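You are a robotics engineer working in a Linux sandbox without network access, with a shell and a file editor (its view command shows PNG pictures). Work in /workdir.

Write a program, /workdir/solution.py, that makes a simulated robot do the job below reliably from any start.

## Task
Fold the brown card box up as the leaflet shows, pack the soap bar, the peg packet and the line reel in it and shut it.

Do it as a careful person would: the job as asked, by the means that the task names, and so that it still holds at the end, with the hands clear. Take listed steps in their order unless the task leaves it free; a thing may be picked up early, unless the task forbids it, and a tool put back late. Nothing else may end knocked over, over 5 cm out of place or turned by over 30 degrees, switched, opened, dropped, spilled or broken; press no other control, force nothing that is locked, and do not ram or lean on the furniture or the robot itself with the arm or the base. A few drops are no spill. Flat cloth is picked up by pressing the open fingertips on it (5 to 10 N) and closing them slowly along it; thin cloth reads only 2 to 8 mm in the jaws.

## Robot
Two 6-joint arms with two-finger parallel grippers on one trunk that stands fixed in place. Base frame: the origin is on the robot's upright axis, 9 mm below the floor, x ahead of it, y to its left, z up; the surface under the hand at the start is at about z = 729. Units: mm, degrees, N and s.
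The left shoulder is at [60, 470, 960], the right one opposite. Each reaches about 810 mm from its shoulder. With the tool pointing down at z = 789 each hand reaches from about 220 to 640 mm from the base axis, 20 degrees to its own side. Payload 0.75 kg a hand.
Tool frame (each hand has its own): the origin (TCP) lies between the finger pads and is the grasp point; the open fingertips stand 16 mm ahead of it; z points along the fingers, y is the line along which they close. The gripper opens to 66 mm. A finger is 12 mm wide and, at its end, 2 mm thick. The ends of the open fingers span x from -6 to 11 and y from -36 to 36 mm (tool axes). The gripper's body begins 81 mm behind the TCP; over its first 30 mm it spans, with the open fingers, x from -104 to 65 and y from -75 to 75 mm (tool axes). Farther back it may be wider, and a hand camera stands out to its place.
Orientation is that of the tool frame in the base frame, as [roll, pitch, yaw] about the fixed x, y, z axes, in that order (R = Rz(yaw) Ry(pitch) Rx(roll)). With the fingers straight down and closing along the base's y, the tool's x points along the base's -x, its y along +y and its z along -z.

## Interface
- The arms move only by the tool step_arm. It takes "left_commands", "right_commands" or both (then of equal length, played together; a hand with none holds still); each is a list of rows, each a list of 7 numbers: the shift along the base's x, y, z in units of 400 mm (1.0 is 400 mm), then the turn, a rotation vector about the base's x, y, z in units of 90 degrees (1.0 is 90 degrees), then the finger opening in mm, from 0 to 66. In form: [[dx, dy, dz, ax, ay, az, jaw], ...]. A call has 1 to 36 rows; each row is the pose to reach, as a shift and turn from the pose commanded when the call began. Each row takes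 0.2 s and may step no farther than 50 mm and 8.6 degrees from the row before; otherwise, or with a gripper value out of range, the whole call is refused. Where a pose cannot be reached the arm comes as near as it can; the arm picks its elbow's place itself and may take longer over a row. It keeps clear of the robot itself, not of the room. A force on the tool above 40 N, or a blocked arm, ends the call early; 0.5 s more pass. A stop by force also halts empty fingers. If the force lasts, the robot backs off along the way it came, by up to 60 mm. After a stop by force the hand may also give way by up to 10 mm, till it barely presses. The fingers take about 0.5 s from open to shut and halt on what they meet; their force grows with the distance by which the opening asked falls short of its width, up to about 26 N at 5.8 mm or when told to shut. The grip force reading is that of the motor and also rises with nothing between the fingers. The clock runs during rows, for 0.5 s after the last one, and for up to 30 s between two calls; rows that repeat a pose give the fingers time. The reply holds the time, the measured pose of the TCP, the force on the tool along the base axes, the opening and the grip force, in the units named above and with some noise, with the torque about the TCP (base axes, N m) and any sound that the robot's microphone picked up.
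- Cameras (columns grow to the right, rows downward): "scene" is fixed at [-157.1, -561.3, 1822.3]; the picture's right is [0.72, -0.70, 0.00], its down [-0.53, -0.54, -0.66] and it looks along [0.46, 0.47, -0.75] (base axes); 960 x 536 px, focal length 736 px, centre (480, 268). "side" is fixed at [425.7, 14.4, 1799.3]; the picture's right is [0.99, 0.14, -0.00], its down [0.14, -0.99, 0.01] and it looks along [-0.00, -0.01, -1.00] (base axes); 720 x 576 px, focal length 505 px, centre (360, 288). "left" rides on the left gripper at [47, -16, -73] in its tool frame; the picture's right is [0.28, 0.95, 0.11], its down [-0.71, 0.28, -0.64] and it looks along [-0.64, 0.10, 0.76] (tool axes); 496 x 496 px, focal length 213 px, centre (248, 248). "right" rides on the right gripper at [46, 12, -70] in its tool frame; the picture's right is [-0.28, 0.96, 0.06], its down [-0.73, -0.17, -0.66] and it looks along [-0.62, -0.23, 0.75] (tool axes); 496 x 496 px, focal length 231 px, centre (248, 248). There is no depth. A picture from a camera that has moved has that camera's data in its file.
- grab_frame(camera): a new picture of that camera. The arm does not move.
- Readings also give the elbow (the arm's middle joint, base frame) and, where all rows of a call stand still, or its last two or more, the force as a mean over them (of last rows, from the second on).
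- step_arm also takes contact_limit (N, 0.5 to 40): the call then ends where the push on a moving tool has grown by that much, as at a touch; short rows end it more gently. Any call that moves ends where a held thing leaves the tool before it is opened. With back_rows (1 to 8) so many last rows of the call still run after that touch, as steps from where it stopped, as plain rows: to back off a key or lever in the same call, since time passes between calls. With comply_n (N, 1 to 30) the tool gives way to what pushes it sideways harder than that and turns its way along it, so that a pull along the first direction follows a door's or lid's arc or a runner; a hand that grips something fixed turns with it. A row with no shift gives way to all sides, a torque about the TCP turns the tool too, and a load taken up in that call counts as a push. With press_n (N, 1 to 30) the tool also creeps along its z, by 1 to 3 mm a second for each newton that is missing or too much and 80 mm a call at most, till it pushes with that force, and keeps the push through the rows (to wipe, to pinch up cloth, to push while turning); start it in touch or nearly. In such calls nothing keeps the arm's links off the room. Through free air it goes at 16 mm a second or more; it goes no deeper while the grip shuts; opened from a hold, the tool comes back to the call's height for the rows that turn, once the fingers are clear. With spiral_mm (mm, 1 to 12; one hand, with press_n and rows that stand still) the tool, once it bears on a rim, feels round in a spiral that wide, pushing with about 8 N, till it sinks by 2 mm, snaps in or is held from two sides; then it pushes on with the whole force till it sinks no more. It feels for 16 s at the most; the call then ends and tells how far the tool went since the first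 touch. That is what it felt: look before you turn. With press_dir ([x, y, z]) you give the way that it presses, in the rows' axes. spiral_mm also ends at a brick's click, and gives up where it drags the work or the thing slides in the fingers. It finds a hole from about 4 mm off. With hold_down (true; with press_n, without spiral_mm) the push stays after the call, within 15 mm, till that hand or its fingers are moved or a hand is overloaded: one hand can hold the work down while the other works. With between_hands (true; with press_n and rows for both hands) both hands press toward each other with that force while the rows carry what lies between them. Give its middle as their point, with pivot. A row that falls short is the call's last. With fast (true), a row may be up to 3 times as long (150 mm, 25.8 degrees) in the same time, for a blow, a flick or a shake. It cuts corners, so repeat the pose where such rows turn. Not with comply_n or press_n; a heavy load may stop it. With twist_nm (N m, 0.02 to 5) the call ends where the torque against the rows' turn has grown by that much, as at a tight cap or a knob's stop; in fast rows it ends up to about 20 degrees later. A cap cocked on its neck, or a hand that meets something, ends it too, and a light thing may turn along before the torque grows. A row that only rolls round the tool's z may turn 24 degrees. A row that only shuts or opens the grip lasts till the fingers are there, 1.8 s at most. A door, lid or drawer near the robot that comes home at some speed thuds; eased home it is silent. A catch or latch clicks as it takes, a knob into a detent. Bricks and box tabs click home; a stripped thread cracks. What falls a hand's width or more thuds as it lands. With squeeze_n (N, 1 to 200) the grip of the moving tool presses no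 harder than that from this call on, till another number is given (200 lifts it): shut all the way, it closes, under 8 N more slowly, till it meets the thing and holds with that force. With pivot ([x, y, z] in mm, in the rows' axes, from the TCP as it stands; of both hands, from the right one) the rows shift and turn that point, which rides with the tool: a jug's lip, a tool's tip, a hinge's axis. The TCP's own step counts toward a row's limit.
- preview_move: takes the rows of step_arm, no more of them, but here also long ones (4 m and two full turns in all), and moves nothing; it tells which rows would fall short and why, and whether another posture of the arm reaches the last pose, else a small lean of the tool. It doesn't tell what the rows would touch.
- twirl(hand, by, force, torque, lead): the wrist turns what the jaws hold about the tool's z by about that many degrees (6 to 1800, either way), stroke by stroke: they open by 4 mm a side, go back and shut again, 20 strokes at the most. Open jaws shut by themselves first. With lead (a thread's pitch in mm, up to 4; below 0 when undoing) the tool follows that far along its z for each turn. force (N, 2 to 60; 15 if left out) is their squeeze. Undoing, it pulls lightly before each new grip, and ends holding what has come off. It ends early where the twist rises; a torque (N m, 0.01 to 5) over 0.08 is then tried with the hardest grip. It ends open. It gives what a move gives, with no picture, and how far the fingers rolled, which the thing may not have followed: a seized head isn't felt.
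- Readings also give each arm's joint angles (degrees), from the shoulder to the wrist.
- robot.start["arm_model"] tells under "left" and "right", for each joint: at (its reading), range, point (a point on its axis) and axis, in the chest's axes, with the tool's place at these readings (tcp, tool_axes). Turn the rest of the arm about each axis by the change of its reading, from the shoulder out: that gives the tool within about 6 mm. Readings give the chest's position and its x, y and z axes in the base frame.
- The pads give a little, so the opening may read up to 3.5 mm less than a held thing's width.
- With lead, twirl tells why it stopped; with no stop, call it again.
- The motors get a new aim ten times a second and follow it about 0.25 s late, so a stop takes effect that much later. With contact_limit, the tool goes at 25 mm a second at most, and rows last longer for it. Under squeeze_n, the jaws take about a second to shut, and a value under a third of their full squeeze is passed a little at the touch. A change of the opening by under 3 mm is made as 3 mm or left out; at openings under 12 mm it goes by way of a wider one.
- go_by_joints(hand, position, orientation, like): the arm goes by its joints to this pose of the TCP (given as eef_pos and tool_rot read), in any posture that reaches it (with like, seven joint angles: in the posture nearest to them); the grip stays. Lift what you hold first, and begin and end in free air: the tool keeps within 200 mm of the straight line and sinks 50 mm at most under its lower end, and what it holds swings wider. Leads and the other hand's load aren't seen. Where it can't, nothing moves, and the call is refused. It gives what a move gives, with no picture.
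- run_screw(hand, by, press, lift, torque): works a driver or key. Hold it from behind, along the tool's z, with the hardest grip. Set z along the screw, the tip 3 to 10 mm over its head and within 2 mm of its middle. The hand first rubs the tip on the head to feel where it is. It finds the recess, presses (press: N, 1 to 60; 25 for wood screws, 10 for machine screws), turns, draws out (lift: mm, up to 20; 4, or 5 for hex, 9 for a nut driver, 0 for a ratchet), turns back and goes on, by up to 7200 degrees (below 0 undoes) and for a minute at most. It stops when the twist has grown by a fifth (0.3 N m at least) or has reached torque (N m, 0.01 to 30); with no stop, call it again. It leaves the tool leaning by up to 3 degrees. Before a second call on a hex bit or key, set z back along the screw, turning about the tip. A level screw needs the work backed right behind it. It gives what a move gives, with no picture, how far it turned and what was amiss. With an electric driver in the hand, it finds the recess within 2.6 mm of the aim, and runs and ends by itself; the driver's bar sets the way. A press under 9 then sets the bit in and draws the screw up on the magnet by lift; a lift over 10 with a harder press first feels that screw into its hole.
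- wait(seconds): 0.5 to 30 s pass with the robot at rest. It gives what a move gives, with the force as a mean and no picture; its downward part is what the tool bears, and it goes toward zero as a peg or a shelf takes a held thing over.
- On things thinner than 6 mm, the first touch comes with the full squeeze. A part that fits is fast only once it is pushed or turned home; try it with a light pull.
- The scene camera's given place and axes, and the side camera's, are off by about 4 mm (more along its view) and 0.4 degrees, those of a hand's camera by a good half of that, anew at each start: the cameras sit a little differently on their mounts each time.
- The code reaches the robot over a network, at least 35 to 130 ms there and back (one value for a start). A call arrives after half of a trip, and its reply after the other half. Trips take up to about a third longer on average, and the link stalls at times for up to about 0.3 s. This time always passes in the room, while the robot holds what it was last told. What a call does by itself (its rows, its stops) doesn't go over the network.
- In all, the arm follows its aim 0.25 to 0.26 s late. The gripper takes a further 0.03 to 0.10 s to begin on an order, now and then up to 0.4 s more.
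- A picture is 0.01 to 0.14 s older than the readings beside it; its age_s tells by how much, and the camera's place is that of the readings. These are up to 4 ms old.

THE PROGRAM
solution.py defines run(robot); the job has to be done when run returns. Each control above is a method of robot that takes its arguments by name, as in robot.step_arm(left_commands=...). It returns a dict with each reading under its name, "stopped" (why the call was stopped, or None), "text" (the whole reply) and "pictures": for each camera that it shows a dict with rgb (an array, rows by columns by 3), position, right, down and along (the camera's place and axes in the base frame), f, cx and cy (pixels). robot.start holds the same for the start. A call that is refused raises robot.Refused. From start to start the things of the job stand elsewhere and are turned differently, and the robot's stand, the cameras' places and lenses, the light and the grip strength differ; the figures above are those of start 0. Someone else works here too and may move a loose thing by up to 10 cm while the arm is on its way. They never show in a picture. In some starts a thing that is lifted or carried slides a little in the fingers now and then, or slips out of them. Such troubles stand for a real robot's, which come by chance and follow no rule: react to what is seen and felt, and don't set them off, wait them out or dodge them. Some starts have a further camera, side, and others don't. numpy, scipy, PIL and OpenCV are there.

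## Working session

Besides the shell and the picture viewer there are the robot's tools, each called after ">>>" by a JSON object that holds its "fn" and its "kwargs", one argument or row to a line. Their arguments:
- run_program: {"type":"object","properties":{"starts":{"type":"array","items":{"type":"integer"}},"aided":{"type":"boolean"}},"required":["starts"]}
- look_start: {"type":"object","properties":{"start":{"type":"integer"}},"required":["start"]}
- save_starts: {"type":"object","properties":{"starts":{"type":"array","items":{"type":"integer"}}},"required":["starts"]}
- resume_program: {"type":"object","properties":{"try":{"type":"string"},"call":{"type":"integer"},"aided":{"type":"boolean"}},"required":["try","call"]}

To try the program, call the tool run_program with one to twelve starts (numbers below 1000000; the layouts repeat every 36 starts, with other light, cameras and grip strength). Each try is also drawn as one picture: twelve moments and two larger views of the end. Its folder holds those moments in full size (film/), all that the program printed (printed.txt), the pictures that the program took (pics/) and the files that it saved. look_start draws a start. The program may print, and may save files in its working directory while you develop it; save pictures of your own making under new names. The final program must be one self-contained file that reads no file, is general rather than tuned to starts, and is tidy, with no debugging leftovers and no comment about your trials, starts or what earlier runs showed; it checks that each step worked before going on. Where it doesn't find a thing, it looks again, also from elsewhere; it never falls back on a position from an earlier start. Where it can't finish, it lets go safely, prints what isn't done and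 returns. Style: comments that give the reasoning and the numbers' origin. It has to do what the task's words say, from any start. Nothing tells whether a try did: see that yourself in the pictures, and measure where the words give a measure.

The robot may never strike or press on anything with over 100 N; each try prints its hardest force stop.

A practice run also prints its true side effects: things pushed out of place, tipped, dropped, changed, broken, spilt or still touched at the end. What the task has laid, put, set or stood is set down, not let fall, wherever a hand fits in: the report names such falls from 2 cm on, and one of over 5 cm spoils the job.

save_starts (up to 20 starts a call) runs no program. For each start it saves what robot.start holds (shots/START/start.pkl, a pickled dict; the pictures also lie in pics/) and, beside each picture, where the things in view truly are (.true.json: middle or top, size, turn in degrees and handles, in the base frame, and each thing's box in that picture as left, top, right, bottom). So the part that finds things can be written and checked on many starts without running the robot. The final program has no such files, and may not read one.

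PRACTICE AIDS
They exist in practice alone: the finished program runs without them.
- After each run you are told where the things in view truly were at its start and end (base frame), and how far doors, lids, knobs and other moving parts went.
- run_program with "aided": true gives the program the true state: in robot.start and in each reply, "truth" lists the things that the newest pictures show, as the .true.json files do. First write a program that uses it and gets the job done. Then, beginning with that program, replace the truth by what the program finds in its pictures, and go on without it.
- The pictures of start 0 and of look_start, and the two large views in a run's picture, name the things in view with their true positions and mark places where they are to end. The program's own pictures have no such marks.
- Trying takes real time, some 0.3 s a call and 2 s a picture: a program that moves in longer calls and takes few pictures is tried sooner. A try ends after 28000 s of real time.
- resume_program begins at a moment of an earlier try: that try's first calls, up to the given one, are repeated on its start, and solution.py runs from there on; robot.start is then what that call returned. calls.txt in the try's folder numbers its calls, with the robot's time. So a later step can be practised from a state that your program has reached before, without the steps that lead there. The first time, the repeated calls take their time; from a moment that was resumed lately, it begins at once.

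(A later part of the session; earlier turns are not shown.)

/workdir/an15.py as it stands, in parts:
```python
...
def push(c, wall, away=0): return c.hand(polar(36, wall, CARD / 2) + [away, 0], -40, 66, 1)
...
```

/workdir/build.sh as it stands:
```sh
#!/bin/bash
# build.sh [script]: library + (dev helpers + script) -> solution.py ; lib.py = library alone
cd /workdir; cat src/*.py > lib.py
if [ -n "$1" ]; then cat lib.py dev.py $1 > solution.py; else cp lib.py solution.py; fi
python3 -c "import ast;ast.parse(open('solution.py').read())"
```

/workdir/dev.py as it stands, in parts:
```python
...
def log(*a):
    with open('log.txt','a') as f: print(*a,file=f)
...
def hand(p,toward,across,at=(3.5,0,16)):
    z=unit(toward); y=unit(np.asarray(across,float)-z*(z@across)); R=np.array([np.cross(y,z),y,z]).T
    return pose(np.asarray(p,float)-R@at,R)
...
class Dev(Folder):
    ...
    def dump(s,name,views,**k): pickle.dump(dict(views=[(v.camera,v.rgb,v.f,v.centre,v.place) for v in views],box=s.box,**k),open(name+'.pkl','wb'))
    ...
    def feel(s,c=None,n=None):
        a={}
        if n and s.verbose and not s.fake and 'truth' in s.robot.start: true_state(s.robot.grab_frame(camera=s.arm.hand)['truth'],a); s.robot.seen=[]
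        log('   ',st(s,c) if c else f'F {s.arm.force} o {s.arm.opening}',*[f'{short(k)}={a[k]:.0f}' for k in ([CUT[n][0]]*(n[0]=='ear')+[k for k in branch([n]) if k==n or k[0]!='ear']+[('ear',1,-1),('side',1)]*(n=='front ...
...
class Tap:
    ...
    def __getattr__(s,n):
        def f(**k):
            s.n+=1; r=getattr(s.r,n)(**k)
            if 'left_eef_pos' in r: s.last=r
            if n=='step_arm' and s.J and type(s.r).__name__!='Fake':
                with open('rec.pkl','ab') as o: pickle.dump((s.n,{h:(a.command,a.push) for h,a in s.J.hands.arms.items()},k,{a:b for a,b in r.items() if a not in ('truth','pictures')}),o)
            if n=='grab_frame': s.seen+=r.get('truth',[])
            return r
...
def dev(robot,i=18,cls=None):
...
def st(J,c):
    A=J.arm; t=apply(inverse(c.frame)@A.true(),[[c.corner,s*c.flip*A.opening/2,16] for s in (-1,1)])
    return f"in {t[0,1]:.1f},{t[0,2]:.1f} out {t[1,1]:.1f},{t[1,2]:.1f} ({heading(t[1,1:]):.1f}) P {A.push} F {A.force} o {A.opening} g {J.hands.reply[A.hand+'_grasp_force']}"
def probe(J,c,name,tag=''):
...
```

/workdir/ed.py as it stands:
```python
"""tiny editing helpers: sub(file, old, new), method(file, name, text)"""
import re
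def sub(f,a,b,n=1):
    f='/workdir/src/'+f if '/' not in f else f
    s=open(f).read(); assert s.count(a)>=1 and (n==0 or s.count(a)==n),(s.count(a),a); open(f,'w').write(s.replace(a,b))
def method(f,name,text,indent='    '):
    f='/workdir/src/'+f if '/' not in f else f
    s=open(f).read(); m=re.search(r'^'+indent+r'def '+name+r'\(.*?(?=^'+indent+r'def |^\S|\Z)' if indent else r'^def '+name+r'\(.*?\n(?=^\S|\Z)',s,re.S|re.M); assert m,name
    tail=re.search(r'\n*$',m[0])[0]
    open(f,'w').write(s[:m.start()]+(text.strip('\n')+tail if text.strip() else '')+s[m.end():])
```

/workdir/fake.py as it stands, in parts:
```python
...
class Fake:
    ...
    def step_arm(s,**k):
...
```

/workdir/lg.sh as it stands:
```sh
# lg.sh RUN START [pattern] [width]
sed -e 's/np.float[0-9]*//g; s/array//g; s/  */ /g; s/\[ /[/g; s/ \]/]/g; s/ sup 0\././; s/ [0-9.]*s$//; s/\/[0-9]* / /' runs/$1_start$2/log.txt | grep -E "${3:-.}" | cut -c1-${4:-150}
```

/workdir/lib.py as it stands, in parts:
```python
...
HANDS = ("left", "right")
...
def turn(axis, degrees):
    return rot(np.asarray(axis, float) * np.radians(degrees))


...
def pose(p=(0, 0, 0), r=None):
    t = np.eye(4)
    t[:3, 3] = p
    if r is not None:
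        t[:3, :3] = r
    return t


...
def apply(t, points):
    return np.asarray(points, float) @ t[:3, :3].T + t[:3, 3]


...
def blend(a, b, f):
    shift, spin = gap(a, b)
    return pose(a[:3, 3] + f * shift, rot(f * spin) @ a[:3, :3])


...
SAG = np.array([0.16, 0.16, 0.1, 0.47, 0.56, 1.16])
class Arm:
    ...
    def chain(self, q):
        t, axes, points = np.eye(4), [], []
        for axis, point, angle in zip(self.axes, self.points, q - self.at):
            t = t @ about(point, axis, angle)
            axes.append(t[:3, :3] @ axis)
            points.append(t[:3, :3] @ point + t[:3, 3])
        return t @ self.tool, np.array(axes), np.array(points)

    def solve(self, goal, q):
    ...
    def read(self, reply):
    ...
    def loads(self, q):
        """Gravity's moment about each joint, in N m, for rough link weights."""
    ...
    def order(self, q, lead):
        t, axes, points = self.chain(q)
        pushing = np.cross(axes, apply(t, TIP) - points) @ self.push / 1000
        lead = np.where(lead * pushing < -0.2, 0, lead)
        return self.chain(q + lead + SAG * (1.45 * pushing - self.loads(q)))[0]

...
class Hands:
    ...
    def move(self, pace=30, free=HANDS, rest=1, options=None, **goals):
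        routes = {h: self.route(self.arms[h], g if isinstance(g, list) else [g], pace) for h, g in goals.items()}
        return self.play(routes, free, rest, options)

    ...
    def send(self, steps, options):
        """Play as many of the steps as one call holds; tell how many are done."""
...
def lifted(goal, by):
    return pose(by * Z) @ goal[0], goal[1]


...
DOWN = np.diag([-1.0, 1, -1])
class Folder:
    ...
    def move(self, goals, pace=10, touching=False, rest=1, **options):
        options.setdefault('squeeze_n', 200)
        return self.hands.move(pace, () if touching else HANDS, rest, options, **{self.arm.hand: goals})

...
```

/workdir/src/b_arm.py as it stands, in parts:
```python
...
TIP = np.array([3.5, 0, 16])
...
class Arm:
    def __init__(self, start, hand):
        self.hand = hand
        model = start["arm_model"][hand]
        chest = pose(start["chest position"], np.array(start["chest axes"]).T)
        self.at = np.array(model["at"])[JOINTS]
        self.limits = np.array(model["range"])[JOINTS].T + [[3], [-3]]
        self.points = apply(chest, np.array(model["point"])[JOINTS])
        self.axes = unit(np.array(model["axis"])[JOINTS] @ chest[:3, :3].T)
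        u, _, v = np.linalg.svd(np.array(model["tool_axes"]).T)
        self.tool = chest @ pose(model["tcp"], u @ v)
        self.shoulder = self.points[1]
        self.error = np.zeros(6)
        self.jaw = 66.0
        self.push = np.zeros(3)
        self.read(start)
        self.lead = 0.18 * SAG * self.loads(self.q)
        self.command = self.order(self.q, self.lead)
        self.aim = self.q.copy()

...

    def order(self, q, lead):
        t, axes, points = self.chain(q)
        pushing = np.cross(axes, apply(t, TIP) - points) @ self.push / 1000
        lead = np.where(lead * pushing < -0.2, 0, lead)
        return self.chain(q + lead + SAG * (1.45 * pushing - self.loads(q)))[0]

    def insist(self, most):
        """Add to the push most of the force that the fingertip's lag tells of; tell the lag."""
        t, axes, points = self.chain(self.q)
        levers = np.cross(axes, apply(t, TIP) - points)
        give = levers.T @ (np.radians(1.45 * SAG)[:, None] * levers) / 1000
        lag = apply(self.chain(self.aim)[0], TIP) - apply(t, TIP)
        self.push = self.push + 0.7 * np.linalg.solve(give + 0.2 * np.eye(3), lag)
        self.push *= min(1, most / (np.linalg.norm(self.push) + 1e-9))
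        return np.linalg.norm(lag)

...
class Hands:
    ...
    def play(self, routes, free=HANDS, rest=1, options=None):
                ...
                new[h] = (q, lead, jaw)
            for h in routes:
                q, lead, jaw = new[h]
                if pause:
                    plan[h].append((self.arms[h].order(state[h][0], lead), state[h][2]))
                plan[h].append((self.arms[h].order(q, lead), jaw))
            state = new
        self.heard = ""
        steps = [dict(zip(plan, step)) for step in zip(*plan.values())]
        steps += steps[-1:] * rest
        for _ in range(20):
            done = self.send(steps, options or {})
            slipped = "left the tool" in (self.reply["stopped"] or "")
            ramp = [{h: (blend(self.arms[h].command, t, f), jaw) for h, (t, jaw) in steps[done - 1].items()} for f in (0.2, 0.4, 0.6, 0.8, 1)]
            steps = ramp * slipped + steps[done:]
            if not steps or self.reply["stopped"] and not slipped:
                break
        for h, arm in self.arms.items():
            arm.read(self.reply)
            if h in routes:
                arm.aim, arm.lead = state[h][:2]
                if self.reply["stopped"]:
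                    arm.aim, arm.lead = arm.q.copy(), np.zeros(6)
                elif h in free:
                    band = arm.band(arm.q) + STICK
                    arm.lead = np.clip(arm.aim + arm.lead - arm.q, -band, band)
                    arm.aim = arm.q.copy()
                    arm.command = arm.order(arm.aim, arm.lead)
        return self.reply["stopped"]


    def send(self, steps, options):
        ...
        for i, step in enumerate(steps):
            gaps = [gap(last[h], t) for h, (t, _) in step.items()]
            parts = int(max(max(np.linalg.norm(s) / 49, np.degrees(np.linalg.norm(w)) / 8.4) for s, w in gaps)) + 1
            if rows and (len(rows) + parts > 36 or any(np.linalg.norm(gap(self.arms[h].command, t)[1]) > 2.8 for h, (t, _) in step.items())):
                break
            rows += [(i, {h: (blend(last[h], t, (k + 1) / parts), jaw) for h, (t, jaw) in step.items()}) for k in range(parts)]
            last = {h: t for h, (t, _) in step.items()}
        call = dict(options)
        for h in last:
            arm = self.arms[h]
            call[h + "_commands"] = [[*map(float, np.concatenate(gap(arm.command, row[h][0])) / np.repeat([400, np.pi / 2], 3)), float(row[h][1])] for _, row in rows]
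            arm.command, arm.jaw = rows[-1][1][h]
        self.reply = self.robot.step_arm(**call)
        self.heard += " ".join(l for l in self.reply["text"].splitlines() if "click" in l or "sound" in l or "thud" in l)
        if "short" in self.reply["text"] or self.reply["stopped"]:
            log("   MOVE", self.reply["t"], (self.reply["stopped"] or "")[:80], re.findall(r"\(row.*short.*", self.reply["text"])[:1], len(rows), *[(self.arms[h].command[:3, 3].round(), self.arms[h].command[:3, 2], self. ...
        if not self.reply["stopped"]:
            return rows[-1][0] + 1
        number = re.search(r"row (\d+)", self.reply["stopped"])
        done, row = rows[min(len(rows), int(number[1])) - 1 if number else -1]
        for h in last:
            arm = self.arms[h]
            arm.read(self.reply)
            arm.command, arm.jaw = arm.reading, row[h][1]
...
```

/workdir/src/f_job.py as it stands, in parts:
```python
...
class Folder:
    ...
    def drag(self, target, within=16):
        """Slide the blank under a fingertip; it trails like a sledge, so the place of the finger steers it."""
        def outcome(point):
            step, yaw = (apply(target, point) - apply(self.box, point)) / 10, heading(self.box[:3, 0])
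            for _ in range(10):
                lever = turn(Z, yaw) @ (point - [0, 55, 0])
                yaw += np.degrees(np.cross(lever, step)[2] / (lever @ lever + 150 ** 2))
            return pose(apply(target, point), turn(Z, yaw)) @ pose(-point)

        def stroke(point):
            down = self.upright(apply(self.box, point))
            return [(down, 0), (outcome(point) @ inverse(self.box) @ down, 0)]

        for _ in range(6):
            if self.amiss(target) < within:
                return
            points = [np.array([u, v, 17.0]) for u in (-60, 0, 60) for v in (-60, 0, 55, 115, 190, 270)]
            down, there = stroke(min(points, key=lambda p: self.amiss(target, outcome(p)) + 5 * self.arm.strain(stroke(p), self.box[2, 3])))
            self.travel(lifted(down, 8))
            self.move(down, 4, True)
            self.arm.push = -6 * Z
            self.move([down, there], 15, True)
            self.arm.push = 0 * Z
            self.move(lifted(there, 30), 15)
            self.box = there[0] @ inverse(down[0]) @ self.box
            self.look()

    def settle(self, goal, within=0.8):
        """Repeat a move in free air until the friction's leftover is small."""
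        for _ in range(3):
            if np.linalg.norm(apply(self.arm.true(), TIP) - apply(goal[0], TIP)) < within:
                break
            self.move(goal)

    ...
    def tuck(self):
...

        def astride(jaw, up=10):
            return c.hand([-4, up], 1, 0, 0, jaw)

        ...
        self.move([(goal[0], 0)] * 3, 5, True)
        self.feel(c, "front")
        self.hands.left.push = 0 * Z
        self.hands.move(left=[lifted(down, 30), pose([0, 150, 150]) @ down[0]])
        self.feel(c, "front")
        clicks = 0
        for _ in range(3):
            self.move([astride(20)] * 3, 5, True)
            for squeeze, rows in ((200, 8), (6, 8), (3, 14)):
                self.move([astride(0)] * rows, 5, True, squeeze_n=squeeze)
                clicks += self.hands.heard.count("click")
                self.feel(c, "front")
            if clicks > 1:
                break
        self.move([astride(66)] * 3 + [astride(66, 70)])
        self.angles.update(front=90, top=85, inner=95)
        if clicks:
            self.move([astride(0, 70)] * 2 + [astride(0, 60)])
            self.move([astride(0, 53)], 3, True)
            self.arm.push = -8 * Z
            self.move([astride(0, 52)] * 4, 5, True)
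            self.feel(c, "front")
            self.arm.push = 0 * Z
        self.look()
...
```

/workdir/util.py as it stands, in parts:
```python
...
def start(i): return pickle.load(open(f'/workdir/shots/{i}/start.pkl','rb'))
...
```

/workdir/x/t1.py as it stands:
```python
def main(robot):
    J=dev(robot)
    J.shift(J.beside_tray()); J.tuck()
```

```bash
cd /workdir && cat > an19.py <<'E'
import pickle,sys,numpy as np
from lib import *
np.set_printoptions(precision=2,suppress=True,linewidth=200)
def recs(d):
    f=open(d+'/rec.pkl','rb')
    while 1:
        try: yield pickle.load(f)
        except EOFError: return
if __name__=='__main__':
    st=pickle.load(open('shots/12/start.pkl','rb')); A={h:Arm(st,h) for h in HANDS}
    R=[]
    for n,c,k,r in recs(sys.argv[1]):
        for h,a in A.items():
            if h+'_commands' not in k: continue
            a.read(r); qc,_=a.solve(c[h][0],a.q); t,ax,pt=a.chain(a.q)
            tau=np.cross(ax,t[:3,3]-pt)@np.array(r[h+'_force'])/1000+ax@np.array(r[h+'_ft_torque'])
            R.append((n,h,qc-a.q,tau,a.loads(a.q),bool(r['stopped'])))
    first=min([r[0] for r in R if r[5]]+[1e9]); G=[r for r in R if r[0]<first]
    K=[]
    for j in range(6):
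        M=np.array([[-r[3][j],-r[4][j]] for r in G]); y=np.array([r[2][j] for r in G]); k=np.linalg.lstsq(M,y,rcond=None)[0]; K.append(k); print(j,k,(M@k-y).std(),y.std())
    K=np.array(K)
    for r in R[-34:]: print(r[0],r[1][0],r[2]+SAG*r[4],r[2]+K[:,0]*r[3]+K[:,1]*r[4],'STOP'*r[5])
E
python3 an19.py runs/106_start12
```

```text
0 [0.35 0.  ] 0.24049290061482873 0.28589248528309763
1 [0.45 0.13] 0.7608865440360149 1.2053995168361424
2 [0.18 0.05] 0.36337501951337936 0.5504780639539169
3 [-0.38  1.05] 0.5760392761399407 0.5926533209838253
4 [-0.04  0.55] 0.3942055316215103 0.3700356900388636
5 [-1.11 -2.37] 0.4690160471393685 0.4724855666384357
465 r [ 0.3  -0.35 -0.58 -0.26 -0.11  0.03] [ 0.18  0.45 -0.18 -0.16 -0.14 -0.18] 
467 r [ 0.49  0.62 -0.44 -0.2  -0.31  0.22] [ 0.6   0.41 -0.07 -0.15 -0.35 -0.05] 
469 r [ 0.74  1.08 -0.41 -0.05 -0.36  0.43] [ 0.48  0.34 -0.13  0.03 -0.41  0.27] 
471 r [ 0.69  0.81 -0.31  0.81 -0.16 -0.55] [ 0.4   0.54  0.1   0.96 -0.2  -0.67] 
473 r [ 0.72 -0.73 -0.34  0.28 -0.07 -0.04] [-0.11 -0.06 -0.11  0.4  -0.07 -0.23] 
475 r [ 0.75 -0.97 -0.38  0.42  0.04 -0.13] [ 0.23 -0.2  -0.11  0.55  0.03 -0.22] 
477 r [ 0.61 -0.66 -0.73 -1.43  0.05  1.25] [ 0.11  0.19 -0.37 -1.33  0.02  1.06] 
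479 r [ 0.46  0.58 -0.83 -0.64  0.4   0.44] [ 0.16  1.02 -0.24 -0.54  0.31  0.27] 
481 r [ 0.55  1.13 -0.4  -0.69 -0.11  0.47] [ 0.27  1.32  0.19 -0.63 -0.22  0.32] 
483 r [ 0.57  1.92 -0.68 -0.72  0.88  0.29] [ 0.03  0.84 -0.49 -0.61  0.8   0.14] 
485 r [ 0.47  2.05 -0.49 -0.08  0.53 -0.06] [-0.23  0.9  -0.22  0.09  0.43 -0.15] 
487 r [ 0.46  1.82 -0.01 -0.    0.35  0.07] [ 0.55  0.24 -0.62  0.19  0.38  0.12] STOP
488 r [ 0.31  1.86 -0.05  0.21  0.31 -0.13] [ 0.    2.04  0.17  0.28  0.25 -0.24] 
490 r [ 0.41  2.73 -0.41 -0.23  0.31  0.17] [ 0.61  1.95 -0.85 -0.1   0.35  0.18] STOP
491 r [ 0.34  2.57 -0.22  0.08  0.2  -0.1 ] [-0.3   2.63  0.36  0.18  0.06 -0.17] 
493 r [ 0.4   3.38 -0.73 -0.34  0.77  0.33] [ 0.23  2.55 -0.93 -0.18  0.76  0.31] STOP
494 r [ 0.25  3.13 -0.27  0.13  0.26 -0.1 ] [-0.13  2.41  0.11  0.24  0.13 -0.1 ] 
496 r [ 0.12  2.26  0.11  0.14 -0.29 -0.23] [-0.44  2.32  0.65  0.19 -0.43 -0.28] 
498 l [-0.52  0.14  1.44 -0.88 -0.61 -0.02] [-0.56  0.65  1.51 -0.89 -0.6  -0.03] 
500 r [-0.1  -0.1   0.93 -0.12 -0.06  0.06] [ 0.31 -0.53  0.1   0.04  0.07  0.05] 
501 r [-0.07  0.02  0.95 -0.11 -0.04 -0.06] [ 0.25 -1.62 -0.04  0.1   0.08 -0.04] 
503 r [-0.07  0.03  0.95 -0.11 -0.05 -0.06] [ 0.33 -1.9  -0.12  0.12  0.07 -0.1 ] 
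505 r [-0.07  0.03  0.95 -0.11 -0.05 -0.06] [ 0.2  -1.57 -0.04  0.15  0.07 -0.08] 
507 r [-0.06  0.1   0.95 -0.1  -0.04 -0.04] [ 0.39 -0.65  0.14  0.02  0.07 -0.11] 
508 r [-0.05  0.21  0.72 -0.01  0.16 -0.28] [ 0.26 -1.12 -0.07  0.05  0.25 -0.46] 
510 r [-0.05  0.22  0.71  0.07  0.15 -0.16] [ 0.11 -0.91 -0.03  0.23  0.24 -0.25] 
512 r [-0.05  0.34  0.45  0.11  0.39 -0.24] [ 0.37 -1.38 -0.66  0.35  0.53 -0.23] 
514 r [-0.05  0.36  0.65  0.09 -0.34 -0.06] [-0.08  0.73  0.53  0.21 -0.33 -0.02] 
515 r [-0.02  0.33  0.66  0.07 -0.12 -0.09] [ 0.14 -0.64  0.04  0.21 -0.05 -0.13] 
517 r [-0.03  0.32  0.67  0.09 -0.11 -0.15] [ 0.28 -0.88  0.    0.24 -0.04 -0.15] 
519 r [-0.03  0.32  0.67  0.09 -0.11 -0.15] [ 0.2  -0.99 -0.    0.28 -0.05 -0.15] 
521 r [ 0.01 -0.74  1.17 -0.   -0.57  0.  ] [ 0.04  0.28  1.33  0.03 -0.58  0.01] 
522 r [ 0.06 -0.89  1.99 -0.49 -0.94 -0.03] [ 0.2  -1.38  1.1  -0.47 -0.79 -0.03] 
526 r [ 0.44 -0.47  1.04 -0.61 -1.    0.88] [ 0.53 -0.64  0.35 -0.62 -0.93  0.89] 
```

```bash
cd /workdir && python3 -c "
from an19 import *
for n,c,k,r in recs('runs/106_start12'):
    if n in (487,): print(list(r)); print(r['text'])
    if n in (483,485,487,488,490,491,493,494,496): print(n,r['left_eef_pos'],r['left_force'],r['right_eef_pos'],c['right'][0][:3,3],r['right_finger_gap'],r['right_grasp_force'],[x[6] for x in k['right_commands']][-1])
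"
```

```text
483 [321.2, 251.2, 734.8] [-1.1, -1.2, 19.3] [335.7, 73.8, 768.4] [332.98  78.04 769.51] 45.1 1.0 43.87188883841242
485 [321.2, 251.3, 734.8] [-0.2, -0.7, 19.9] [336.8, 75.1, 765.4] [333.55  78.84 764.53] 42.5 1.4 42.578178724640864
['stopped', 'text', 't', 'left_eef_pos', 'left_tool_rot', 'left_force', 'left_ft_torque', 'left_finger_gap', 'left_grasp_force', 'left_joint angles', 'left_elbow', 'right_eef_pos', 'right_tool_rot', 'right_force', 'right_ft_torque', 'right_finger_gap', 'right_grasp_force', 'right_joint angles', 'right_elbow', "right joints allow a turn about the tool's z of", 'chest position', 'chest axes', 'stops so far', 'stopped in row 2 (right hand)']
t: 896.1
left_eef_pos: [321.2, 251.3, 735.0]
left_tool_rot: [178.8, 1.0, 133.4]
left_force: [-2.3, 1.7, 6.1]
left_ft_torque: [-0.06, -0.18, -0.04]
left_finger_gap: 0.0
left_grasp_force: 25.8
left_joint angles: [40.6, 27.8, 0.0, 123.4, -2.4, 27.7, -3.9]
left_elbow: [205.9, 344.8, 1198.0]
right_eef_pos: [337.2, 73.6, 756.7]
right_tool_rot: [177.1, 20.0, -157.8]
right_force: [2.1, 5.0, 3.2]
right_ft_torque: [-0.24, 0.07, 0.0]
right_finger_gap: 37.0
right_grasp_force: 1.6
right_joint angles: [66.8, 56.6, 0.0, 59.3, -15.7, 48.7, 52.8]
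right_elbow: [172.0, -210.1, 1075.0]
right joints allow a turn about the tool's z of: [120.0, -220.0]
chest position: [-0.1, -0.2, 960.1]
chest axes: [[1.0, 0.0, 0.0002], [0.0, 1.0, 0.0001], [-0.0002, -0.0001, 1.0]]
stops so far: 1, the hardest at 48 N
stopped in row 2 (right hand): the held thing left the tool; the commanded pose is now the measured one
487 [321.2, 251.3, 735.0] [-2.3, 1.7, 6.1] [337.2, 73.6, 756.7] [333.33  76.13 755.96] 37.0 1.6 38.77925765547601
488 [321.2, 251.3, 735.0] [-1.3, 2.3, 7.0] [336.2, 74.0, 757.0] [333.33  76.13 755.96] 38.4 3.8 38.77925765547601
490 [321.4, 251.6, 735.0] [-0.5, 0.4, 4.1] [338.3, 73.0, 759.4] [335.19  74.19 751.59] 31.9 3.7 32.7109294838185
491 [321.6, 251.7, 734.7] [-0.8, 0.4, 3.4] [338.6, 73.2, 759.0] [335.19  74.19 751.59] 31.9 4.1 32.7109294838185
493 [321.6, 251.8, 734.7] [-0.3, 0.5, 1.1] [339.4, 72.1, 757.2] [336.11  70.94 744.12] 25.9 3.6 26.67943934387168
494 [321.6, 251.8, 734.7] [0.4, -0.5, 0.7] [339.5, 72.3, 757.2] [336.11  70.94 744.12] 25.7 2.8 26.67943934387168
496 [321.7, 251.9, 734.7] [-0.4, 1.4, 1.8] [341.9, 73.2, 761.2] [340.55  74.24 755.63] 20.4 28.8 0.0
```

```bash
cd /workdir && cat > x/s1.py <<'E'
def main(robot):
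    J=dev(robot); H=J.hands; R=J.robot
    P={'left':pose([380,300,850],DOWN),'right':pose([330,-20,850],turn(Z,50)@DOWN)}
    def dither(tag):
        out={h:[] for h in HANDS}
        base={h:H.arms[h].command.copy() for h in HANDS}
        for s in (1,-1):
            st=[]
            for f in (1,2,3,3,2,1,.5,0,0,0):
                st.append({h:(H.arms[h].chain(H.arms[h].solve(base[h],H.arms[h].q)[0]+s*f*np.array([.5,1.2,-.8,.6,.6,.6]))[0],66) for h in HANDS})
            H.send(st,{})
            for h,a in H.arms.items(): a.read(H.reply); out[h].append(a.solve(a.command,a.q)[0]-a.q+SAG*a.loads(a.q))
        for h in HANDS: log(tag,h,'mid',np.round(100*(out[h][0]+out[h][1])/2),'band',np.round(100*(out[h][0]-out[h][1])/2),'sag',np.round(100*SAG*H.arms[h].loads(H.arms[h].q)))
    def home(): H.move(**P)
    def sync():
        for h,a in H.arms.items():
            t=a.order(a.q,0*a.q); t0=H.reply['t']
            H.reply=R.go_by_joints(hand=h,position=t[:3,3].tolist(),orientation=Rotation.from_matrix(t[:3,:3]).as_euler('xyz',degrees=True).tolist(),like=H.reply[h+'_joint angles'])
            p=a.reading[:3,3]; a.read(H.reply); a.command=t; a.aim=a.q.copy(); log('go',H.reply['t']-t0,a.reading[:3,3]-p,H.reply['stopped'],H.reply['text'].splitlines()[-1][:150])
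    home(); dither('fresh')
    for tag,d in (('down',[0,0,-1]),('up',[0,0,1]),('side',[1,0,0])):
        H.reply=r=R.step_arm(right_commands=[[*(np.array(d)*k*2/400),0,0,0,66] for k in range(1,30)],contact_limit=0.5)
        log(tag,r['stopped'])
        for h,a in H.arms.items():
            a.read(r)
            if r['stopped']: a.command=a.reading
            elif h=='right': a.command=pose(np.array(d)*58)@a.command
        dither(tag); sync(); dither('synced'); home()
E
./build.sh x/s1.py
```

```text
(no output)
```

>>> {"fn": "run_program", "kwargs": {
  "starts": [12]
}}

```text
start 12: the program ran to its end; ended at 50 s after 27 calls; force stops 0; side effects: none; picture: runs/107_start12/film.png
truly, at the start (base frame, mm): brown card box middle [441.0, 279.0, 718.0], turned -12.0 degrees; soap bar middle [430.0, -14.0, 731.0], turned 132.0 degrees; brown card box inside top [442.0, 281.0, 720.0], turned -12.0 degrees; peg packet middle [413.0, -103.0, 731.0], turned 170.0 degrees; line reel middle [427.0, -182.0, 732.0], turned -142.0 degrees; small white tray middle [419.0, -96.0, 723.0], turned 173.0 degrees; brown card box left side middle [322.0, 305.0, 718.0], turned to 0.0 degrees (shut 90.0, open 0.0); brown card box inner wall middle [406.0, 111.0, 718.0], turned to -0.0 degrees (shut 90.0, open 0.0); brown card box left front ear middle [298.0, 192.0, 718.0], turned to -0.0 degrees (shut 90.0, open 0.0); brown card box front wall middle [417.0, 167.0, 718.0], turned to -0.0 degrees (shut 90.0, open 0.0); brown card box left back ear middle [346.0, 417.0, 718.0], turned to 0.0 degrees (shut 90.0, open 0.0); brown card box wall top middle [411.0, 139.0, 718.0], turned to -0.0 degrees (shut 90.0, open 0.0); brown card box back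 wall middle [465.0, 392.0, 718.0], turned to -0.0 degrees (shut 90.0, open 0.0); brown card box right side middle [561.0, 254.0, 718.0], turned to 0.0 degrees (shut 90.0, open 0.0); brown card box right front ear middle [537.0, 141.0, 718.0], turned to -0.0 degrees (shut 90.0, open 0.0); brown card box right back ear middle [584.0, 366.0, 718.0], turned to 0.0 degrees (shut 90.0, open 0.0)
truly, at the end (base frame, mm): brown card box middle [441.0, 279.0, 718.0], turned -12.0 degrees; soap bar middle [430.0, -14.0, 731.0], turned 132.0 degrees; brown card box inside top [442.0, 281.0, 720.0], turned -12.0 degrees; peg packet middle [413.0, -103.0, 731.0], turned 170.0 degrees; line reel middle [427.0, -182.0, 732.0], turned -142.0 degrees; brown card box left side middle [322.0, 305.0, 718.0], turned to 0.0 degrees (shut 90.0, open 0.0); small white tray middle [419.0, -96.0, 723.0], turned 173.0 degrees; brown card box left back ear middle [346.0, 417.0, 718.0], turned to 0.0 degrees (shut 90.0, open 0.0); brown card box back wall middle [465.0, 392.0, 718.0], turned to -0.0 degrees (shut 90.0, open 0.0); brown card box left front ear middle [298.0, 192.0, 718.0], turned to -0.0 degrees (shut 90.0, open 0.0); brown card box front wall middle [417.0, 167.0, 718.0], turned to -0.0 degrees (shut 90.0, open 0.0); brown card box inner wall middle [406.0, 111.0, 718.0], turned to -0.0 degrees (shut 90.0, open 0.0); brown card box wall top middle [411.0, 139.0, 718.0], turned to -0.0 degrees (shut 90.0, open 0.0); brown card box right side middle [561.0, 254.0, 718.0], turned to 0.0 degrees (shut 90.0, open 0.0); brown card box right back ear middle [584.0, 366.0, 718.0], turned to 0.0 degrees (shut 90.0, open 0.0); brown card box left lid wing middle [379.0, 525.0, 718.0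], turned to 0.0 degrees (shut 90.0, open 0.0)
truly, parts that move: brown card box left side turns from 90 (shut) to 0 (open) degrees: 0 at the start, 0 to 0 on the way, 0 at the end; brown card box inner wall turns from 90 (shut) to 0 (open) degrees: -0 at the start, -0 to -0 on the way, -0 at the end; brown card box left front ear turns from 90 (shut) to 0 (open) degrees: -0 at the start, -0 to -0 on the way, -0 at the end; brown card box front wall turns from 90 (shut) to 0 (open) degrees: -0 at the start, -0 to -0 on the way, -0 at the end; brown card box left back ear turns from 90 (shut) to 0 (open) degrees: 0 at the start, 0 to 0 on the way, 0 at the end; brown card box wall top turns from 90 (shut) to 0 (open) degrees: -0 at the start, -0 to -0 on the way, -0 at the end; brown card box back wall turns from 90 (shut) to 0 (open) degrees: -0 at the start, -0 to -0 on the way, -0 at the end; brown card box right side turns from 90 (shut) to 0 (open) degrees: 0 at the start, 0 to 0 on the way, 0 at the end
```

```bash
cd /workdir && sh lg.sh 107 12 . 220
```

```text
fresh left mid [-6. -15. 5. 9. -1. -20.] band [-9. -95. 45. -12. -30. -13.] sag [0. 93. 31. 1. 4. -0.]
fresh right mid [-4. -21. 6. 25. -10. -10.] band [-22. -144. 76. -12. -41. -12.] sag [0. 141. 38. 1. 4. -0.]
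down stopped in row 3 (right hand): the force on the tool changed by as much as was asked; the commanded pose now lies on the row's line, as far along as the tool got
down left mid [-1. 72. 14. 2. 19. -5.] band [-17. -89. 38. -12. -28. -2.] sag [0. 92. 31. 1. 4. -0.]
down right mid [-7. 48. 107. -32. -42. 14.] band [-12. -125. 47. -16. -15. -6.] sag [0. 141. 38. 1. 4. -0.]
go 0.8000000000000007 [-0.1 0. 0.1] None chest axes: [[1.0, 0.0, 0.0], [0.0, 1.0, 0.0], [0.0, 0.0, 1.0]]
go 0.7999999999999989 [0.2 -0.2 0.5] None chest axes: [[1.0, 0.0, 0.0], [0.0, 1.0, 0.0], [0.0, 0.0, 1.0]]
synced left mid [0. -25. 11. 6. -14. -7.] band [-17. -99. 48. -22. -27. -16.] sag [0. 91. 31. 2. 4. -0.]
synced right mid [1. -16. 2. 8. -5. -16.] band [-11. -127. 60. -25. -36. -16.] sag [0. 140. 38. 1. 5. -0.]
up stopped in row 2 (right hand): the force on the tool changed by as much as was asked; the commanded pose now lies on the row's line, as far along as the tool got
up left mid [-3. 57. 37. 3. -8. -6.] band [-20. -86. 44. -10. -40. -4.] sag [0. 92. 31. 1. 4. 0.]
up right mid [-17. 62. 106. 8. -90. -38.] band [-15. -129. 57. -12. -31. 2.] sag [0. 141. 38. 1. 4. -0.]
go 0.7000000000000028 [0. 0. 0.1] None chest axes: [[1.0, 0.0, 0.0], [0.0, 1.0, 0.0], [0.0, 0.0, 1.0]]
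go 0.7999999999999972 [-0.3 -0.8 0.] None chest axes: [[1.0, 0.0, 0.0], [0.0, 1.0, 0.0], [0.0, 0.0, 1.0]]
synced left mid [-8. -14. 8. 19. -1. -5.] band [-0. -96. 45. -30. -30. 14.] sag [0. 91. 31. 2. 5. 0.]
synced right mid [-7. -16. 8. 13. -13. 4.] band [-11. -128. 51. -25. -35. -7.] sag [0. 140. 38. 1. 5. -0.]
side stopped in row 3 (right hand): the force on the tool changed by as much as was asked; the commanded pose now lies on the row's line, as far along as the tool got
side left mid [8. 58. 37. -8. -7. 8.] band [-7. -96. 56. -26. -42. 15.] sag [0. 92. 31. 1. 4. -0.]
side right mid [-16. 120. 8. 2. 6. -11.] band [-12. -134. 66. -19. -37. -3.] sag [0. 141. 38. 1. 5. -0.]
go 0.8000000000000043 [-0.2 0.1 0.1] None chest axes: [[1.0, 0.0, 0.0], [0.0, 1.0, 0.0], [0.0, 0.0, 1.0]]
go 0.7999999999999972 [-0.5 0. 0.2] None chest axes: [[1.0, 0.0, 0.0], [0.0, 1.0, 0.0], [0.0, 0.0, 1.0]]
synced left mid [-0. -10. 6. 1. -8. 2.] band [-4. -86. 35. -42. -13. 24.] sag [0. 91. 31. 2. 4. -0.]
synced right mid [1. -19. 11. 15. -5. 18.] band [-10. -124. 48. -25. -19. -6.] sag [0. 140. 38. 1. 5. -0.]
```

```bash
cd /workdir; cat > /tmp/e.py <<'E'
from ed import *
sub('b_arm.py','''        self.push = np.zeros(3)
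''','''        self.push, self.load = np.zeros(3), np.zeros(3)
''')
method('b_arm.py','order','''
    def order(self, q, lead):
        t, axes, points = self.chain(q)
        levers = np.cross(axes, apply(t, TIP) - points) / 1000
        lead = np.where(lead * (levers @ self.push) < -0.2, 0, lead)
        return self.chain(q + lead + SAG * (1.45 * levers @ (self.push + self.load) - self.loads(q)))[0]
''')
sub('b_arm.py','''        self.push = self.push + 0.7 * np.linalg.solve(give + 0.2 * np.eye(3), lag)
        self.push *= min(1, most / (np.linalg.norm(self.push) + 1e-9))
''','''        self.load = self.load + 0.7 * np.linalg.solve(give + 0.2 * np.eye(3), lag)
        self.load *= min(1, most / (np.linalg.norm(self.load) + 1e-9))
        self.aim = self.q.copy()
''')
sub('b_arm.py','''            ramp = [{h: (blend(self.arms[h].command, t, f), jaw) for h, (t, jaw) in steps[done - 1].items()} for f in (0.2, 0.4, 0.6, 0.8, 1)]
''','''            ramp = [{h: (blend(self.arms[h].command, t, f), jaw) for h, (t, jaw) in steps[done - 1].items()} for f in (0.25, 0.5, 0.75, 1)]
''')
sub('b_arm.py','''        steps = [dict(zip(plan, step)) for step in zip(*plan.values())]
''','''        still = {h: (arm.command, arm.jaw) for h, arm in self.arms.items() if arm.push.any() or arm.load.any()}
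        steps = [{**still, **dict(zip(plan, step))} for step in zip(*plan.values())]
''')
sub('b_arm.py','''        for h in last:
            arm = self.arms[h]
            arm.read(self.reply)
            arm.command, arm.jaw = arm.reading, row[h][1]
        return done + 1
''','''        for h, arm in self.arms.items():
            arm.read(self.reply)
            arm.command, arm.jaw = arm.reading, row[h][1] if h in row else arm.jaw
            try:
                self.robot.go_by_joints(hand=h, position=self.reply[h + "_eef_pos"], orientation=self.reply[h + "_tool_rot"], like=self.reply[h + "_joint angles"])
            except self.robot.Refused as why:
                log("   MOVE refused", h, why)
        return done + 1
''')
s=open('src/f_job.py').read()
a=s.index('        self.arm.push = 0 * Z\n        self.move([(goal[0], 0)]'); b=s.index('            for squeeze, rows in')
s=s[:a]+'''        self.arm.load = 0 * Z
        self.move(goal)
        self.hands.left.push = 0 * Z
        self.hands.move(left=[lifted(down, 30), pose([0, 150, 150]) @ down[0]])
        self.feel(c, "front")
        clicks = 0
        for _ in range(3):
            self.move([astride(min(27, self.arm.opening + 6))] * 2, 5)
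            self.settle(astride(self.arm.jaw), 1.5)
            self.feel(c, "front")
'''+s[b:]
open('src/f_job.py','w').write(s)
sub('/workdir/dev.py',"P {A.push} F","P {A.push+A.load} F")
sub('/workdir/dev.py',"""            if n=='step_arm' and s.J and type(s.r).__name__!='Fake':
                with open('rec.pkl','ab') as o: pickle.dump((s.n,{h:(a.command,a.push) for h,a in s.J.hands.arms.items()},k,{a:b for a,b in r.items() if a not in ('truth','pictures')}),o)
""","")
sub('f_job.py','''            return c.hand([-4, up], 1, 0, 0, jaw)''','''            return c.hand([-9, up], 1, 0, 0, jaw)''')
E
PYTHONPATH=. python3 /tmp/e.py; ./build.sh x/t1.py
```

```text
(no output)
```

>>> {"fn": "resume_program", "kwargs": {
  "try": "103_start12",
  "call": 440,
  "aided": true
}}

```text
start 12: the program ran to its end; ended at 958 s after 96 calls; force stops 0; side effects: none; picture: runs/108_start12/film.png
truly, at the start (base frame, mm): brown card box middle [441.0, 279.0, 718.0], turned -12.0 degrees; soap bar middle [430.0, -14.0, 731.0], turned 132.0 degrees; brown card box inside top [442.0, 281.0, 720.0], turned -12.0 degrees; peg packet middle [413.0, -103.0, 731.0], turned 170.0 degrees; line reel middle [427.0, -182.0, 732.0], turned -142.0 degrees; small white tray middle [419.0, -96.0, 723.0], turned 173.0 degrees; brown card box left side middle [322.0, 305.0, 718.0], turned to 0.0 degrees (shut 90.0, open 0.0); brown card box inner wall middle [406.0, 111.0, 718.0], turned to -0.0 degrees (shut 90.0, open 0.0); brown card box left front ear middle [298.0, 192.0, 718.0], turned to -0.0 degrees (shut 90.0, open 0.0); brown card box front wall middle [417.0, 167.0, 718.0], turned to -0.0 degrees (shut 90.0, open 0.0); brown card box left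 back ear middle [346.0, 417.0, 718.0], turned to 0.0 degrees (shut 90.0, open 0.0); brown card box wall top middle [411.0, 139.0, 718.0], turned to -0.0 degrees (shut 90.0, open 0.0); brown card box back wall middle [465.0, 392.0, 718.0], turned to -0.0 degrees (shut 90.0, open 0.0); brown card box right side middle [561.0, 254.0, 718.0], turned to 0.0 degrees (shut 90.0, open 0.0); brown card box right front ear middle [537.0, 141.0, 718.0], turned to -0.0 degrees (shut 90.0, open 0.0); brown card box right back ear middle [584.0, 366.0, 718.0], turned to 0.0 degrees (shut 90.0, open 0.0)
truly, at the end (base frame, mm): brown card box middle [344.0, 156.0, 718.0], turned 24.0 degrees; soap bar middle [431.0, -19.0, 731.0], turned 132.0 degrees; brown card box inside top [344.0, 158.0, 720.0], turned 24.0 degrees; peg packet middle [415.0, -108.0, 731.0], turned 170.0 degrees; line reel middle [428.0, -187.0, 732.0], turned -142.0 degrees; brown card box right lid wing middle [355.0, 410.0, 718.0], turned to 0.1 degrees (shut 90.0, open 0.0); brown card box lid middle [254.0, 361.0, 718.0], turned to 0.0 degrees (shut 90.0, open 0.0); brown card box right back ear middle [371.0, 265.0, 744.0], turned to 84.0 degrees (shut 90.0, open 0.0); brown card box lid flap middle [211.0, 457.0, 718.0], turned to 0.1 degrees (shut 90.0, open 0.0); brown card box back wall middle [298.0, 261.0, 718.0], turned to -0.0 degrees (shut 90.0, open 0.0); brown card box left back ear middle [247.0, 209.0, 744.0], turned to 85.5 degrees (shut 90.0, open 0.0); brown card box left lid wing middle [150.0, 319.0, 718.0], turned to 0.1 degrees (shut 90.0, open 0.0); brown card box right side middle [433.0, 195.0, 744.0], turned to 90.1 degrees (shut 90.0, open 0.0); brown card box left side middle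 [256.0, 117.0, 744.0], turned to 90.4 degrees (shut 90.0, open 0.0); brown card box right front ear middle [441.0, 105.0, 744.0], turned to 89.6 degrees (shut 90.0, open 0.0); brown card box wall top middle [379.0, 78.0, 770.0], turned to 83.8 degrees (shut 90.0, open 0.0)
truly, parts that move: brown card box left side turns from 90 (shut) to 0 (open) degrees: 0 at the start, 0 to 90.5 on the way, 90.4 at the end; brown card box inner wall turns from 90 (shut) to 0 (open) degrees: -0 at the start, -0 to 108.6 on the way, 95.3 at the end; brown card box left front ear turns from 90 (shut) to 0 (open) degrees: -0 at the start, -0 to 93.2 on the way, 89.6 at the end; brown card box front wall turns from 90 (shut) to 0 (open) degrees: -0 at the start, -0 to 90.6 on the way, 89.5 at the end; brown card box left back ear turns from 90 (shut) to 0 (open) degrees: 0 at the start, 0 to 85.7 on the way, 85.5 at the end; brown card box wall top turns from 90 (shut) to 0 (open) degrees: -0 at the start, -0 to 99 on the way, 83.8 at the end; brown card box back wall turns from 90 (shut) to 0 (open) degrees: -0 at the start, -0 to 0.4 on the way, -0 at the end; brown card box right side turns from 90 (shut) to 0 (open) degrees: 0 at the start, 0 to 91.5 on the way, 90.1 at the end
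```

```bash
cd /workdir; sh lg.sh 108 12 . 170 | tail -n +9
```

```text
 in -22.0,79.3 out 28.7,36.9 (52.2) P [0.3 1.4 -0.] F [-0.2 -3.5 -4.] o 66.0 g 0.1 front=53 top=79 inner=2 e+-=84 s+=86 
 in -29.0,83.5 out 21.7,41.3 (62.3) P [0.4 3. -0.] F [-0.3 -3.3 -3.9] o 66.0 g 0.0 front=62 top=79 inner=2 e+-=85 s+=85 
 in -37.3,83.7 out 13.4,41.4 (72.1) P [0.2 4.5 0.] F [-4.1 -10. 4.4] o 66.0 g 0.0 front=72 top=79 inner=2 e+-=87 s+=85 
 in -45.2,81.5 out 5.5,39.3 (82.0) P [-0.1 6.5 -0.7] F [-5.2 -12.2 4.5] o 66.0 g 0.1 front=83 top=77 inner=2 e+-=92 s+=84 
 in -47.2,81.1 out 3.5,38.9 (84.8) P [-0.5 6.3 -0.5] F [-0.4 -6. 3.5] o 66.0 g 0.1 front=86 top=75 inner=1 e+-=95 s+=85 
 in -37.0,63.8 out 0.5,38.2 (89.2) P [-0.9 4.9 -0.1] F [-4.8 -12.5 6.6] o 45.4 g 1.3 front=90 top=72 inner=1 e+-=97 s+=86 
 in -40.1,57.5 out 0.5,37.1 (89.2) P [-1.4 3.3 0.] F [-5.3 -13.7 5.4] o 45.4 g 1.4 front=91 top=81 inner=2 e+-=98 s+=88 
 in -42.2,50.9 out 0.5,35.5 (89.1) P [-2. 2.1 -0.3] F [-4.6 -12.5 5.3] o 45.4 g 1.1 front=91 top=89 inner=4 e+-=98 s+=89 
 in -43.5,42.8 out 0.6,32.1 (88.9) P [-2.6 1.2 -0.8] F [-3. -15.3 6.1] o 45.4 g 0.8 front=91 top=97 inner=7 e+-=96 s+=91 
 in -42.0,36.9 out 0.2,30.4 (89.6) P [-2.7 1.4 -2.9] F [-3.9 -15.7 10.2] o 42.7 g 1.6 front=91 top=98 inner=15 e+-=95 s+=92 
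 in -38.6,25.3 out 0.9,22.3 (87.8) P [-2.9 1.1 -3.7] F [-2.9 -13.5 8.] o 39.6 g 2.5 front=91 top=99 inner=31 e+-=93 s+=92 
 in -30.7,16.2 out 0.5,15.5 (88.1) P [-3.2 0.8 -3.7] F [-1.9 -15.3 8.6] o 31.2 g 3.2 front=90 top=99 inner=49 e+-=92 s+=92 
 MOVE 896.8 stopped in row 2 (right hand): the held thing left the tool; the commanded pose [] 2 (([318., 254., 728.]), ([0., 0., -1.]), [40.6, 27.7, 0.0, 123.7, -2.2, 27
 in -24.9,13.2 out 0.3,13.6 (88.7) P [-3. 1.1 -4.6] F [-1.2 -8.4 9.3] o 25.2 g 5.9 front=90 top=99 inner=58 e+-=90 s+=92 
 in -25.3,13.0 out -0.1,13.3 (90.3) P [0. 0. 0.] F [1.1 2.9 4.9] o 25.2 g 6.5 front=90 top=98 inner=58 e+-=90 s+=92 
 in -24.2,12.9 out 0.8,13.2 (86.4) P [0. 0. 0.] F [-2.1 1.1 6.8] o 25.0 g 5.1 front=90 top=98 inner=59 e+-=90 s+=92 
 in -21.7,13.0 out 0.6,13.2 (87.3) P [0. 0. 0.] F [-2.9 -4.2 10.8] o 22.3 g 30.8 front=89 top=95 inner=65 e+-=90 s+=91 
 in -21.9,12.9 out 1.1,13.2 (85.4) P [0. 0. 0.] F [-3.3 -4.9 9.7] o 23.0 g 8.7 front=89 top=95 inner=65 e+-=90 s+=91 
 in -22.1,12.9 out 1.2,13.2 (84.6) P [0. 0. 0.] F [-3. -4.6 7.6] o 23.3 g 4.7 front=89 top=95 inner=65 e+-=90 s+=91 
 in -21.8,8.5 out 4.4,9.0 (64.1) P [0. 0. 0.] F [2.3 6.1 -4.6] o 26.2 g 2.5 front=89 top=98 inner=62 e+-=90 s+=91 
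 in -17.3,12.4 out 0.5,12.7 (88.0) P [0. 0. 0.] F [0.6 -0. -2.2] o 17.8 g 24.8 front=89 top=79 inner=89 e+-=90 s+=90 
 in -17.3,12.4 out 0.5,12.7 (87.6) P [0. 0. 0.] F [2.9 7.4 -3.3] o 17.8 g 7.4 front=89 top=78 inner=90 e+-=90 s+=90 
 in -17.3,12.4 out 0.7,12.7 (86.9) P [0. 0. 0.] F [2.7 7.6 -3.5] o 18.0 g 4.0 front=89 top=78 inner=90 e+-=90 s+=90 
 in -21.0,9.2 out 3.0,9.6 (72.8) P [0. 0. 0.] F [2.7 8.6 -4.8] o 24.0 g 0.1 front=89 top=79 inner=90 e+-=90 s+=90 
 in -13.9,12.3 out -5.7,12.4 (114.7) P [0. 0. 0.] F [-1.5 -4. -4.1] o 8.2 g 33.2 front=90 top=72 inner=109 e+-=90 s+=90 
 in -13.5,13.9 out -4.4,14.0 (107.5) P [0. 0. 0.] F [1.1 2.5 -3.5] o 9.1 g 7.2 front=90 top=80 inner=100 e+-=90 s+=90 heard: click, click
 in -14.2,13.7 out -5.1,13.9 (110.3) P [0. 0. 0.] F [0.3 0.7 -3.5] o 9.1 g 3.6 front=90 top=80 inner=100 e+-=90 s+=90 
 in -8.5,53.2 out -8.5,53.2 (99.1) P [0. 0. -8.] F [-1.9 -2.4 13.] o 0.0 g 26.4 front=90 top=84 inner=96 e+-=90 s+=90 
532 t953 pose [343.4 157.8] 24.3 e--=90 e+-=90 | err 3.5 e---6 e+--5.73
```

```bash
cd /workdir; cat > /tmp/e.py <<'E'
from ed import *
s=open('src/f_job.py').read()
a=s.index('        clicks = 0\n'); b=s.index('        self.angles.update(front=90')
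s=s[:a]+'''        clicks = 0
        for _ in range(8):
            jaw = min(27, self.arm.opening + 6)
            self.move([astride(jaw)] * 2, 5)
            self.settle(astride(jaw), 1.5)
            self.feel(c, "front")
            for squeeze, leans in ((20, [0] * 4 + [-3, -6, -8, -8, -8, -4, 0, 0]), (6, [0] * 8), (3, [0] * 10)):
                self.move([astride(0, lean=lean) for lean in leans], 5, True, squeeze_n=squeeze)
                clicks += self.hands.heard.count("click")
                self.feel(c, "front")
                if self.arm.opening > 11 or clicks > 1:
                    break
            if clicks > 1:
                break
        self.move([astride(66)] * 3 + [astride(66, 70)])
'''+s[b:]
open('src/f_job.py','w').write(s)
sub('f_job.py','''        def astride(jaw, up=10):
            return c.hand([-9, up], 1, 0, 0, jaw)''','''        def astride(jaw, up=9, lean=0):
            return c.hand([-7, up], lean, 0, 0, jaw)''')
sub('b_arm.py',''', len(rows), *[(self.arms[h].command[:3, 3].round(), self.arms[h].command[:3, 2], self.reply[h + "_joint angles"]) for h in last])''',''', len(rows), *[self.arms[h].command[:3, 3].round() for h in last])''')
sub('b_arm.py','''or "")[:80]''','''or "")[11:75]''')
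E
PYTHONPATH=. python3 /tmp/e.py; ./build.sh x/t1.py
```

```text
(no output)
```

>>> {"fn": "resume_program", "kwargs": {
  "try": "103_start12",
  "call": 440,
  "aided": true
}}

```text
start 12: the program ran to its end; ended at 973 s after 105 calls; force stops 0; side effects: none; picture: runs/109_start12/film.png
truly, at the start (base frame, mm): brown card box middle [441.0, 279.0, 718.0], turned -12.0 degrees; soap bar middle [430.0, -14.0, 731.0], turned 132.0 degrees; brown card box inside top [442.0, 281.0, 720.0], turned -12.0 degrees; peg packet middle [413.0, -103.0, 731.0], turned 170.0 degrees; line reel middle [427.0, -182.0, 732.0], turned -142.0 degrees; small white tray middle [419.0, -96.0, 723.0], turned 173.0 degrees; brown card box left side middle [322.0, 305.0, 718.0], turned to 0.0 degrees (shut 90.0, open 0.0); brown card box inner wall middle [406.0, 111.0, 718.0], turned to -0.0 degrees (shut 90.0, open 0.0); brown card box left front ear middle [298.0, 192.0, 718.0], turned to -0.0 degrees (shut 90.0, open 0.0); brown card box front wall middle [417.0, 167.0, 718.0], turned to -0.0 degrees (shut 90.0, open 0.0); brown card box left back ear middle [346.0, 417.0, 718.0], turned to 0.0 degrees (shut 90.0, open 0.0); brown card box wall top middle [411.0, 139.0, 718.0], turned to -0.0 degrees (shut 90.0, open 0.0); brown card box back wall middle [465.0, 392.0, 718.0], turned to -0.0 degrees (shut 90.0, open 0.0); brown card box right side middle [561.0, 254.0, 718.0], turned to 0.0 degrees (shut 90.0, open 0.0); brown card box right front ear middle [537.0, 141.0, 718.0], turned to -0.0 degrees (shut 90.0, open 0.0); brown card box right back ear middle [584.0, 366.0, 718.0], turned to 0.0 degrees (shut 90.0, open 0.0)
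truly, at the end (base frame, mm): brown card box middle [349.0, 159.0, 718.0], turned 25.0 degrees; soap bar middle [432.0, -18.0, 731.0], turned 132.0 degrees; brown card box inside top [348.0, 160.0, 720.0], turned 25.0 degrees; peg packet middle [415.0, -107.0, 731.0], turned 170.0 degrees; line reel middle [428.0, -186.0, 732.0], turned -142.0 degrees; brown card box right lid wing middle [354.0, 412.0, 718.0], turned to 0.1 degrees (shut 90.0, open 0.0); brown card box lid middle [254.0, 362.0, 718.0], turned to -0.0 degrees (shut 90.0, open 0.0); brown card box right back ear middle [374.0, 268.0, 745.0], turned to 83.9 degrees (shut 90.0, open 0.0); brown card box lid flap middle [210.0, 457.0, 718.0], turned to 0.1 degrees (shut 90.0, open 0.0); brown card box back wall middle [300.0, 263.0, 718.0], turned to 0.0 degrees (shut 90.0, open 0.0); brown card box left back ear middle [249.0, 210.0, 744.0], turned to 85.4 degrees (shut 90.0, open 0.0); brown card box left lid wing middle [151.0, 318.0, 718.0], turned to 0.1 degrees (shut 90.0, open 0.0); brown card box right side middle [437.0, 200.0, 744.0], turned to 87.1 degrees (shut 90.0, open 0.0); brown card box left side middle [261.0, 118.0, 744.0], turned to 88.9 degrees (shut 90.0, open 0.0); brown card box right front ear middle [448.0, 108.0, 745.0], turned to 85.1 degrees (shut 90.0, open 0.0); brown card box inner wall middle [387.0, 75.0, 770.0], turned to 35.2 degrees (shut 90.0, open 0.0)
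truly, parts that move: brown card box left side turns from 90 (shut) to 0 (open) degrees: 0 at the start, 0 to 90.6 on the way, 88.9 at the end; brown card box inner wall turns from 90 (shut) to 0 (open) degrees: -0 at the start, -0 to 64.4 on the way, 35.2 at the end; brown card box left front ear turns from 90 (shut) to 0 (open) degrees: -0 at the start, -0 to 93.8 on the way, 86.5 at the end; brown card box front wall turns from 90 (shut) to 0 (open) degrees: -0 at the start, -0 to 90.6 on the way, 52.3 at the end; brown card box left back ear turns from 90 (shut) to 0 (open) degrees: 0 at the start, 0 to 85.7 on the way, 85.4 at the end; brown card box wall top turns from 90 (shut) to 0 (open) degrees: -0 at the start, -0 to 99 on the way, 77.3 at the end; brown card box back wall turns from 90 (shut) to 0 (open) degrees: -0 at the start, -0 to 0.5 on the way, 0 at the end; brown card box right side turns from 90 (shut) to 0 (open) degrees: 0 at the start, 0 to 91.6 on the way, 87.1 at the end
```

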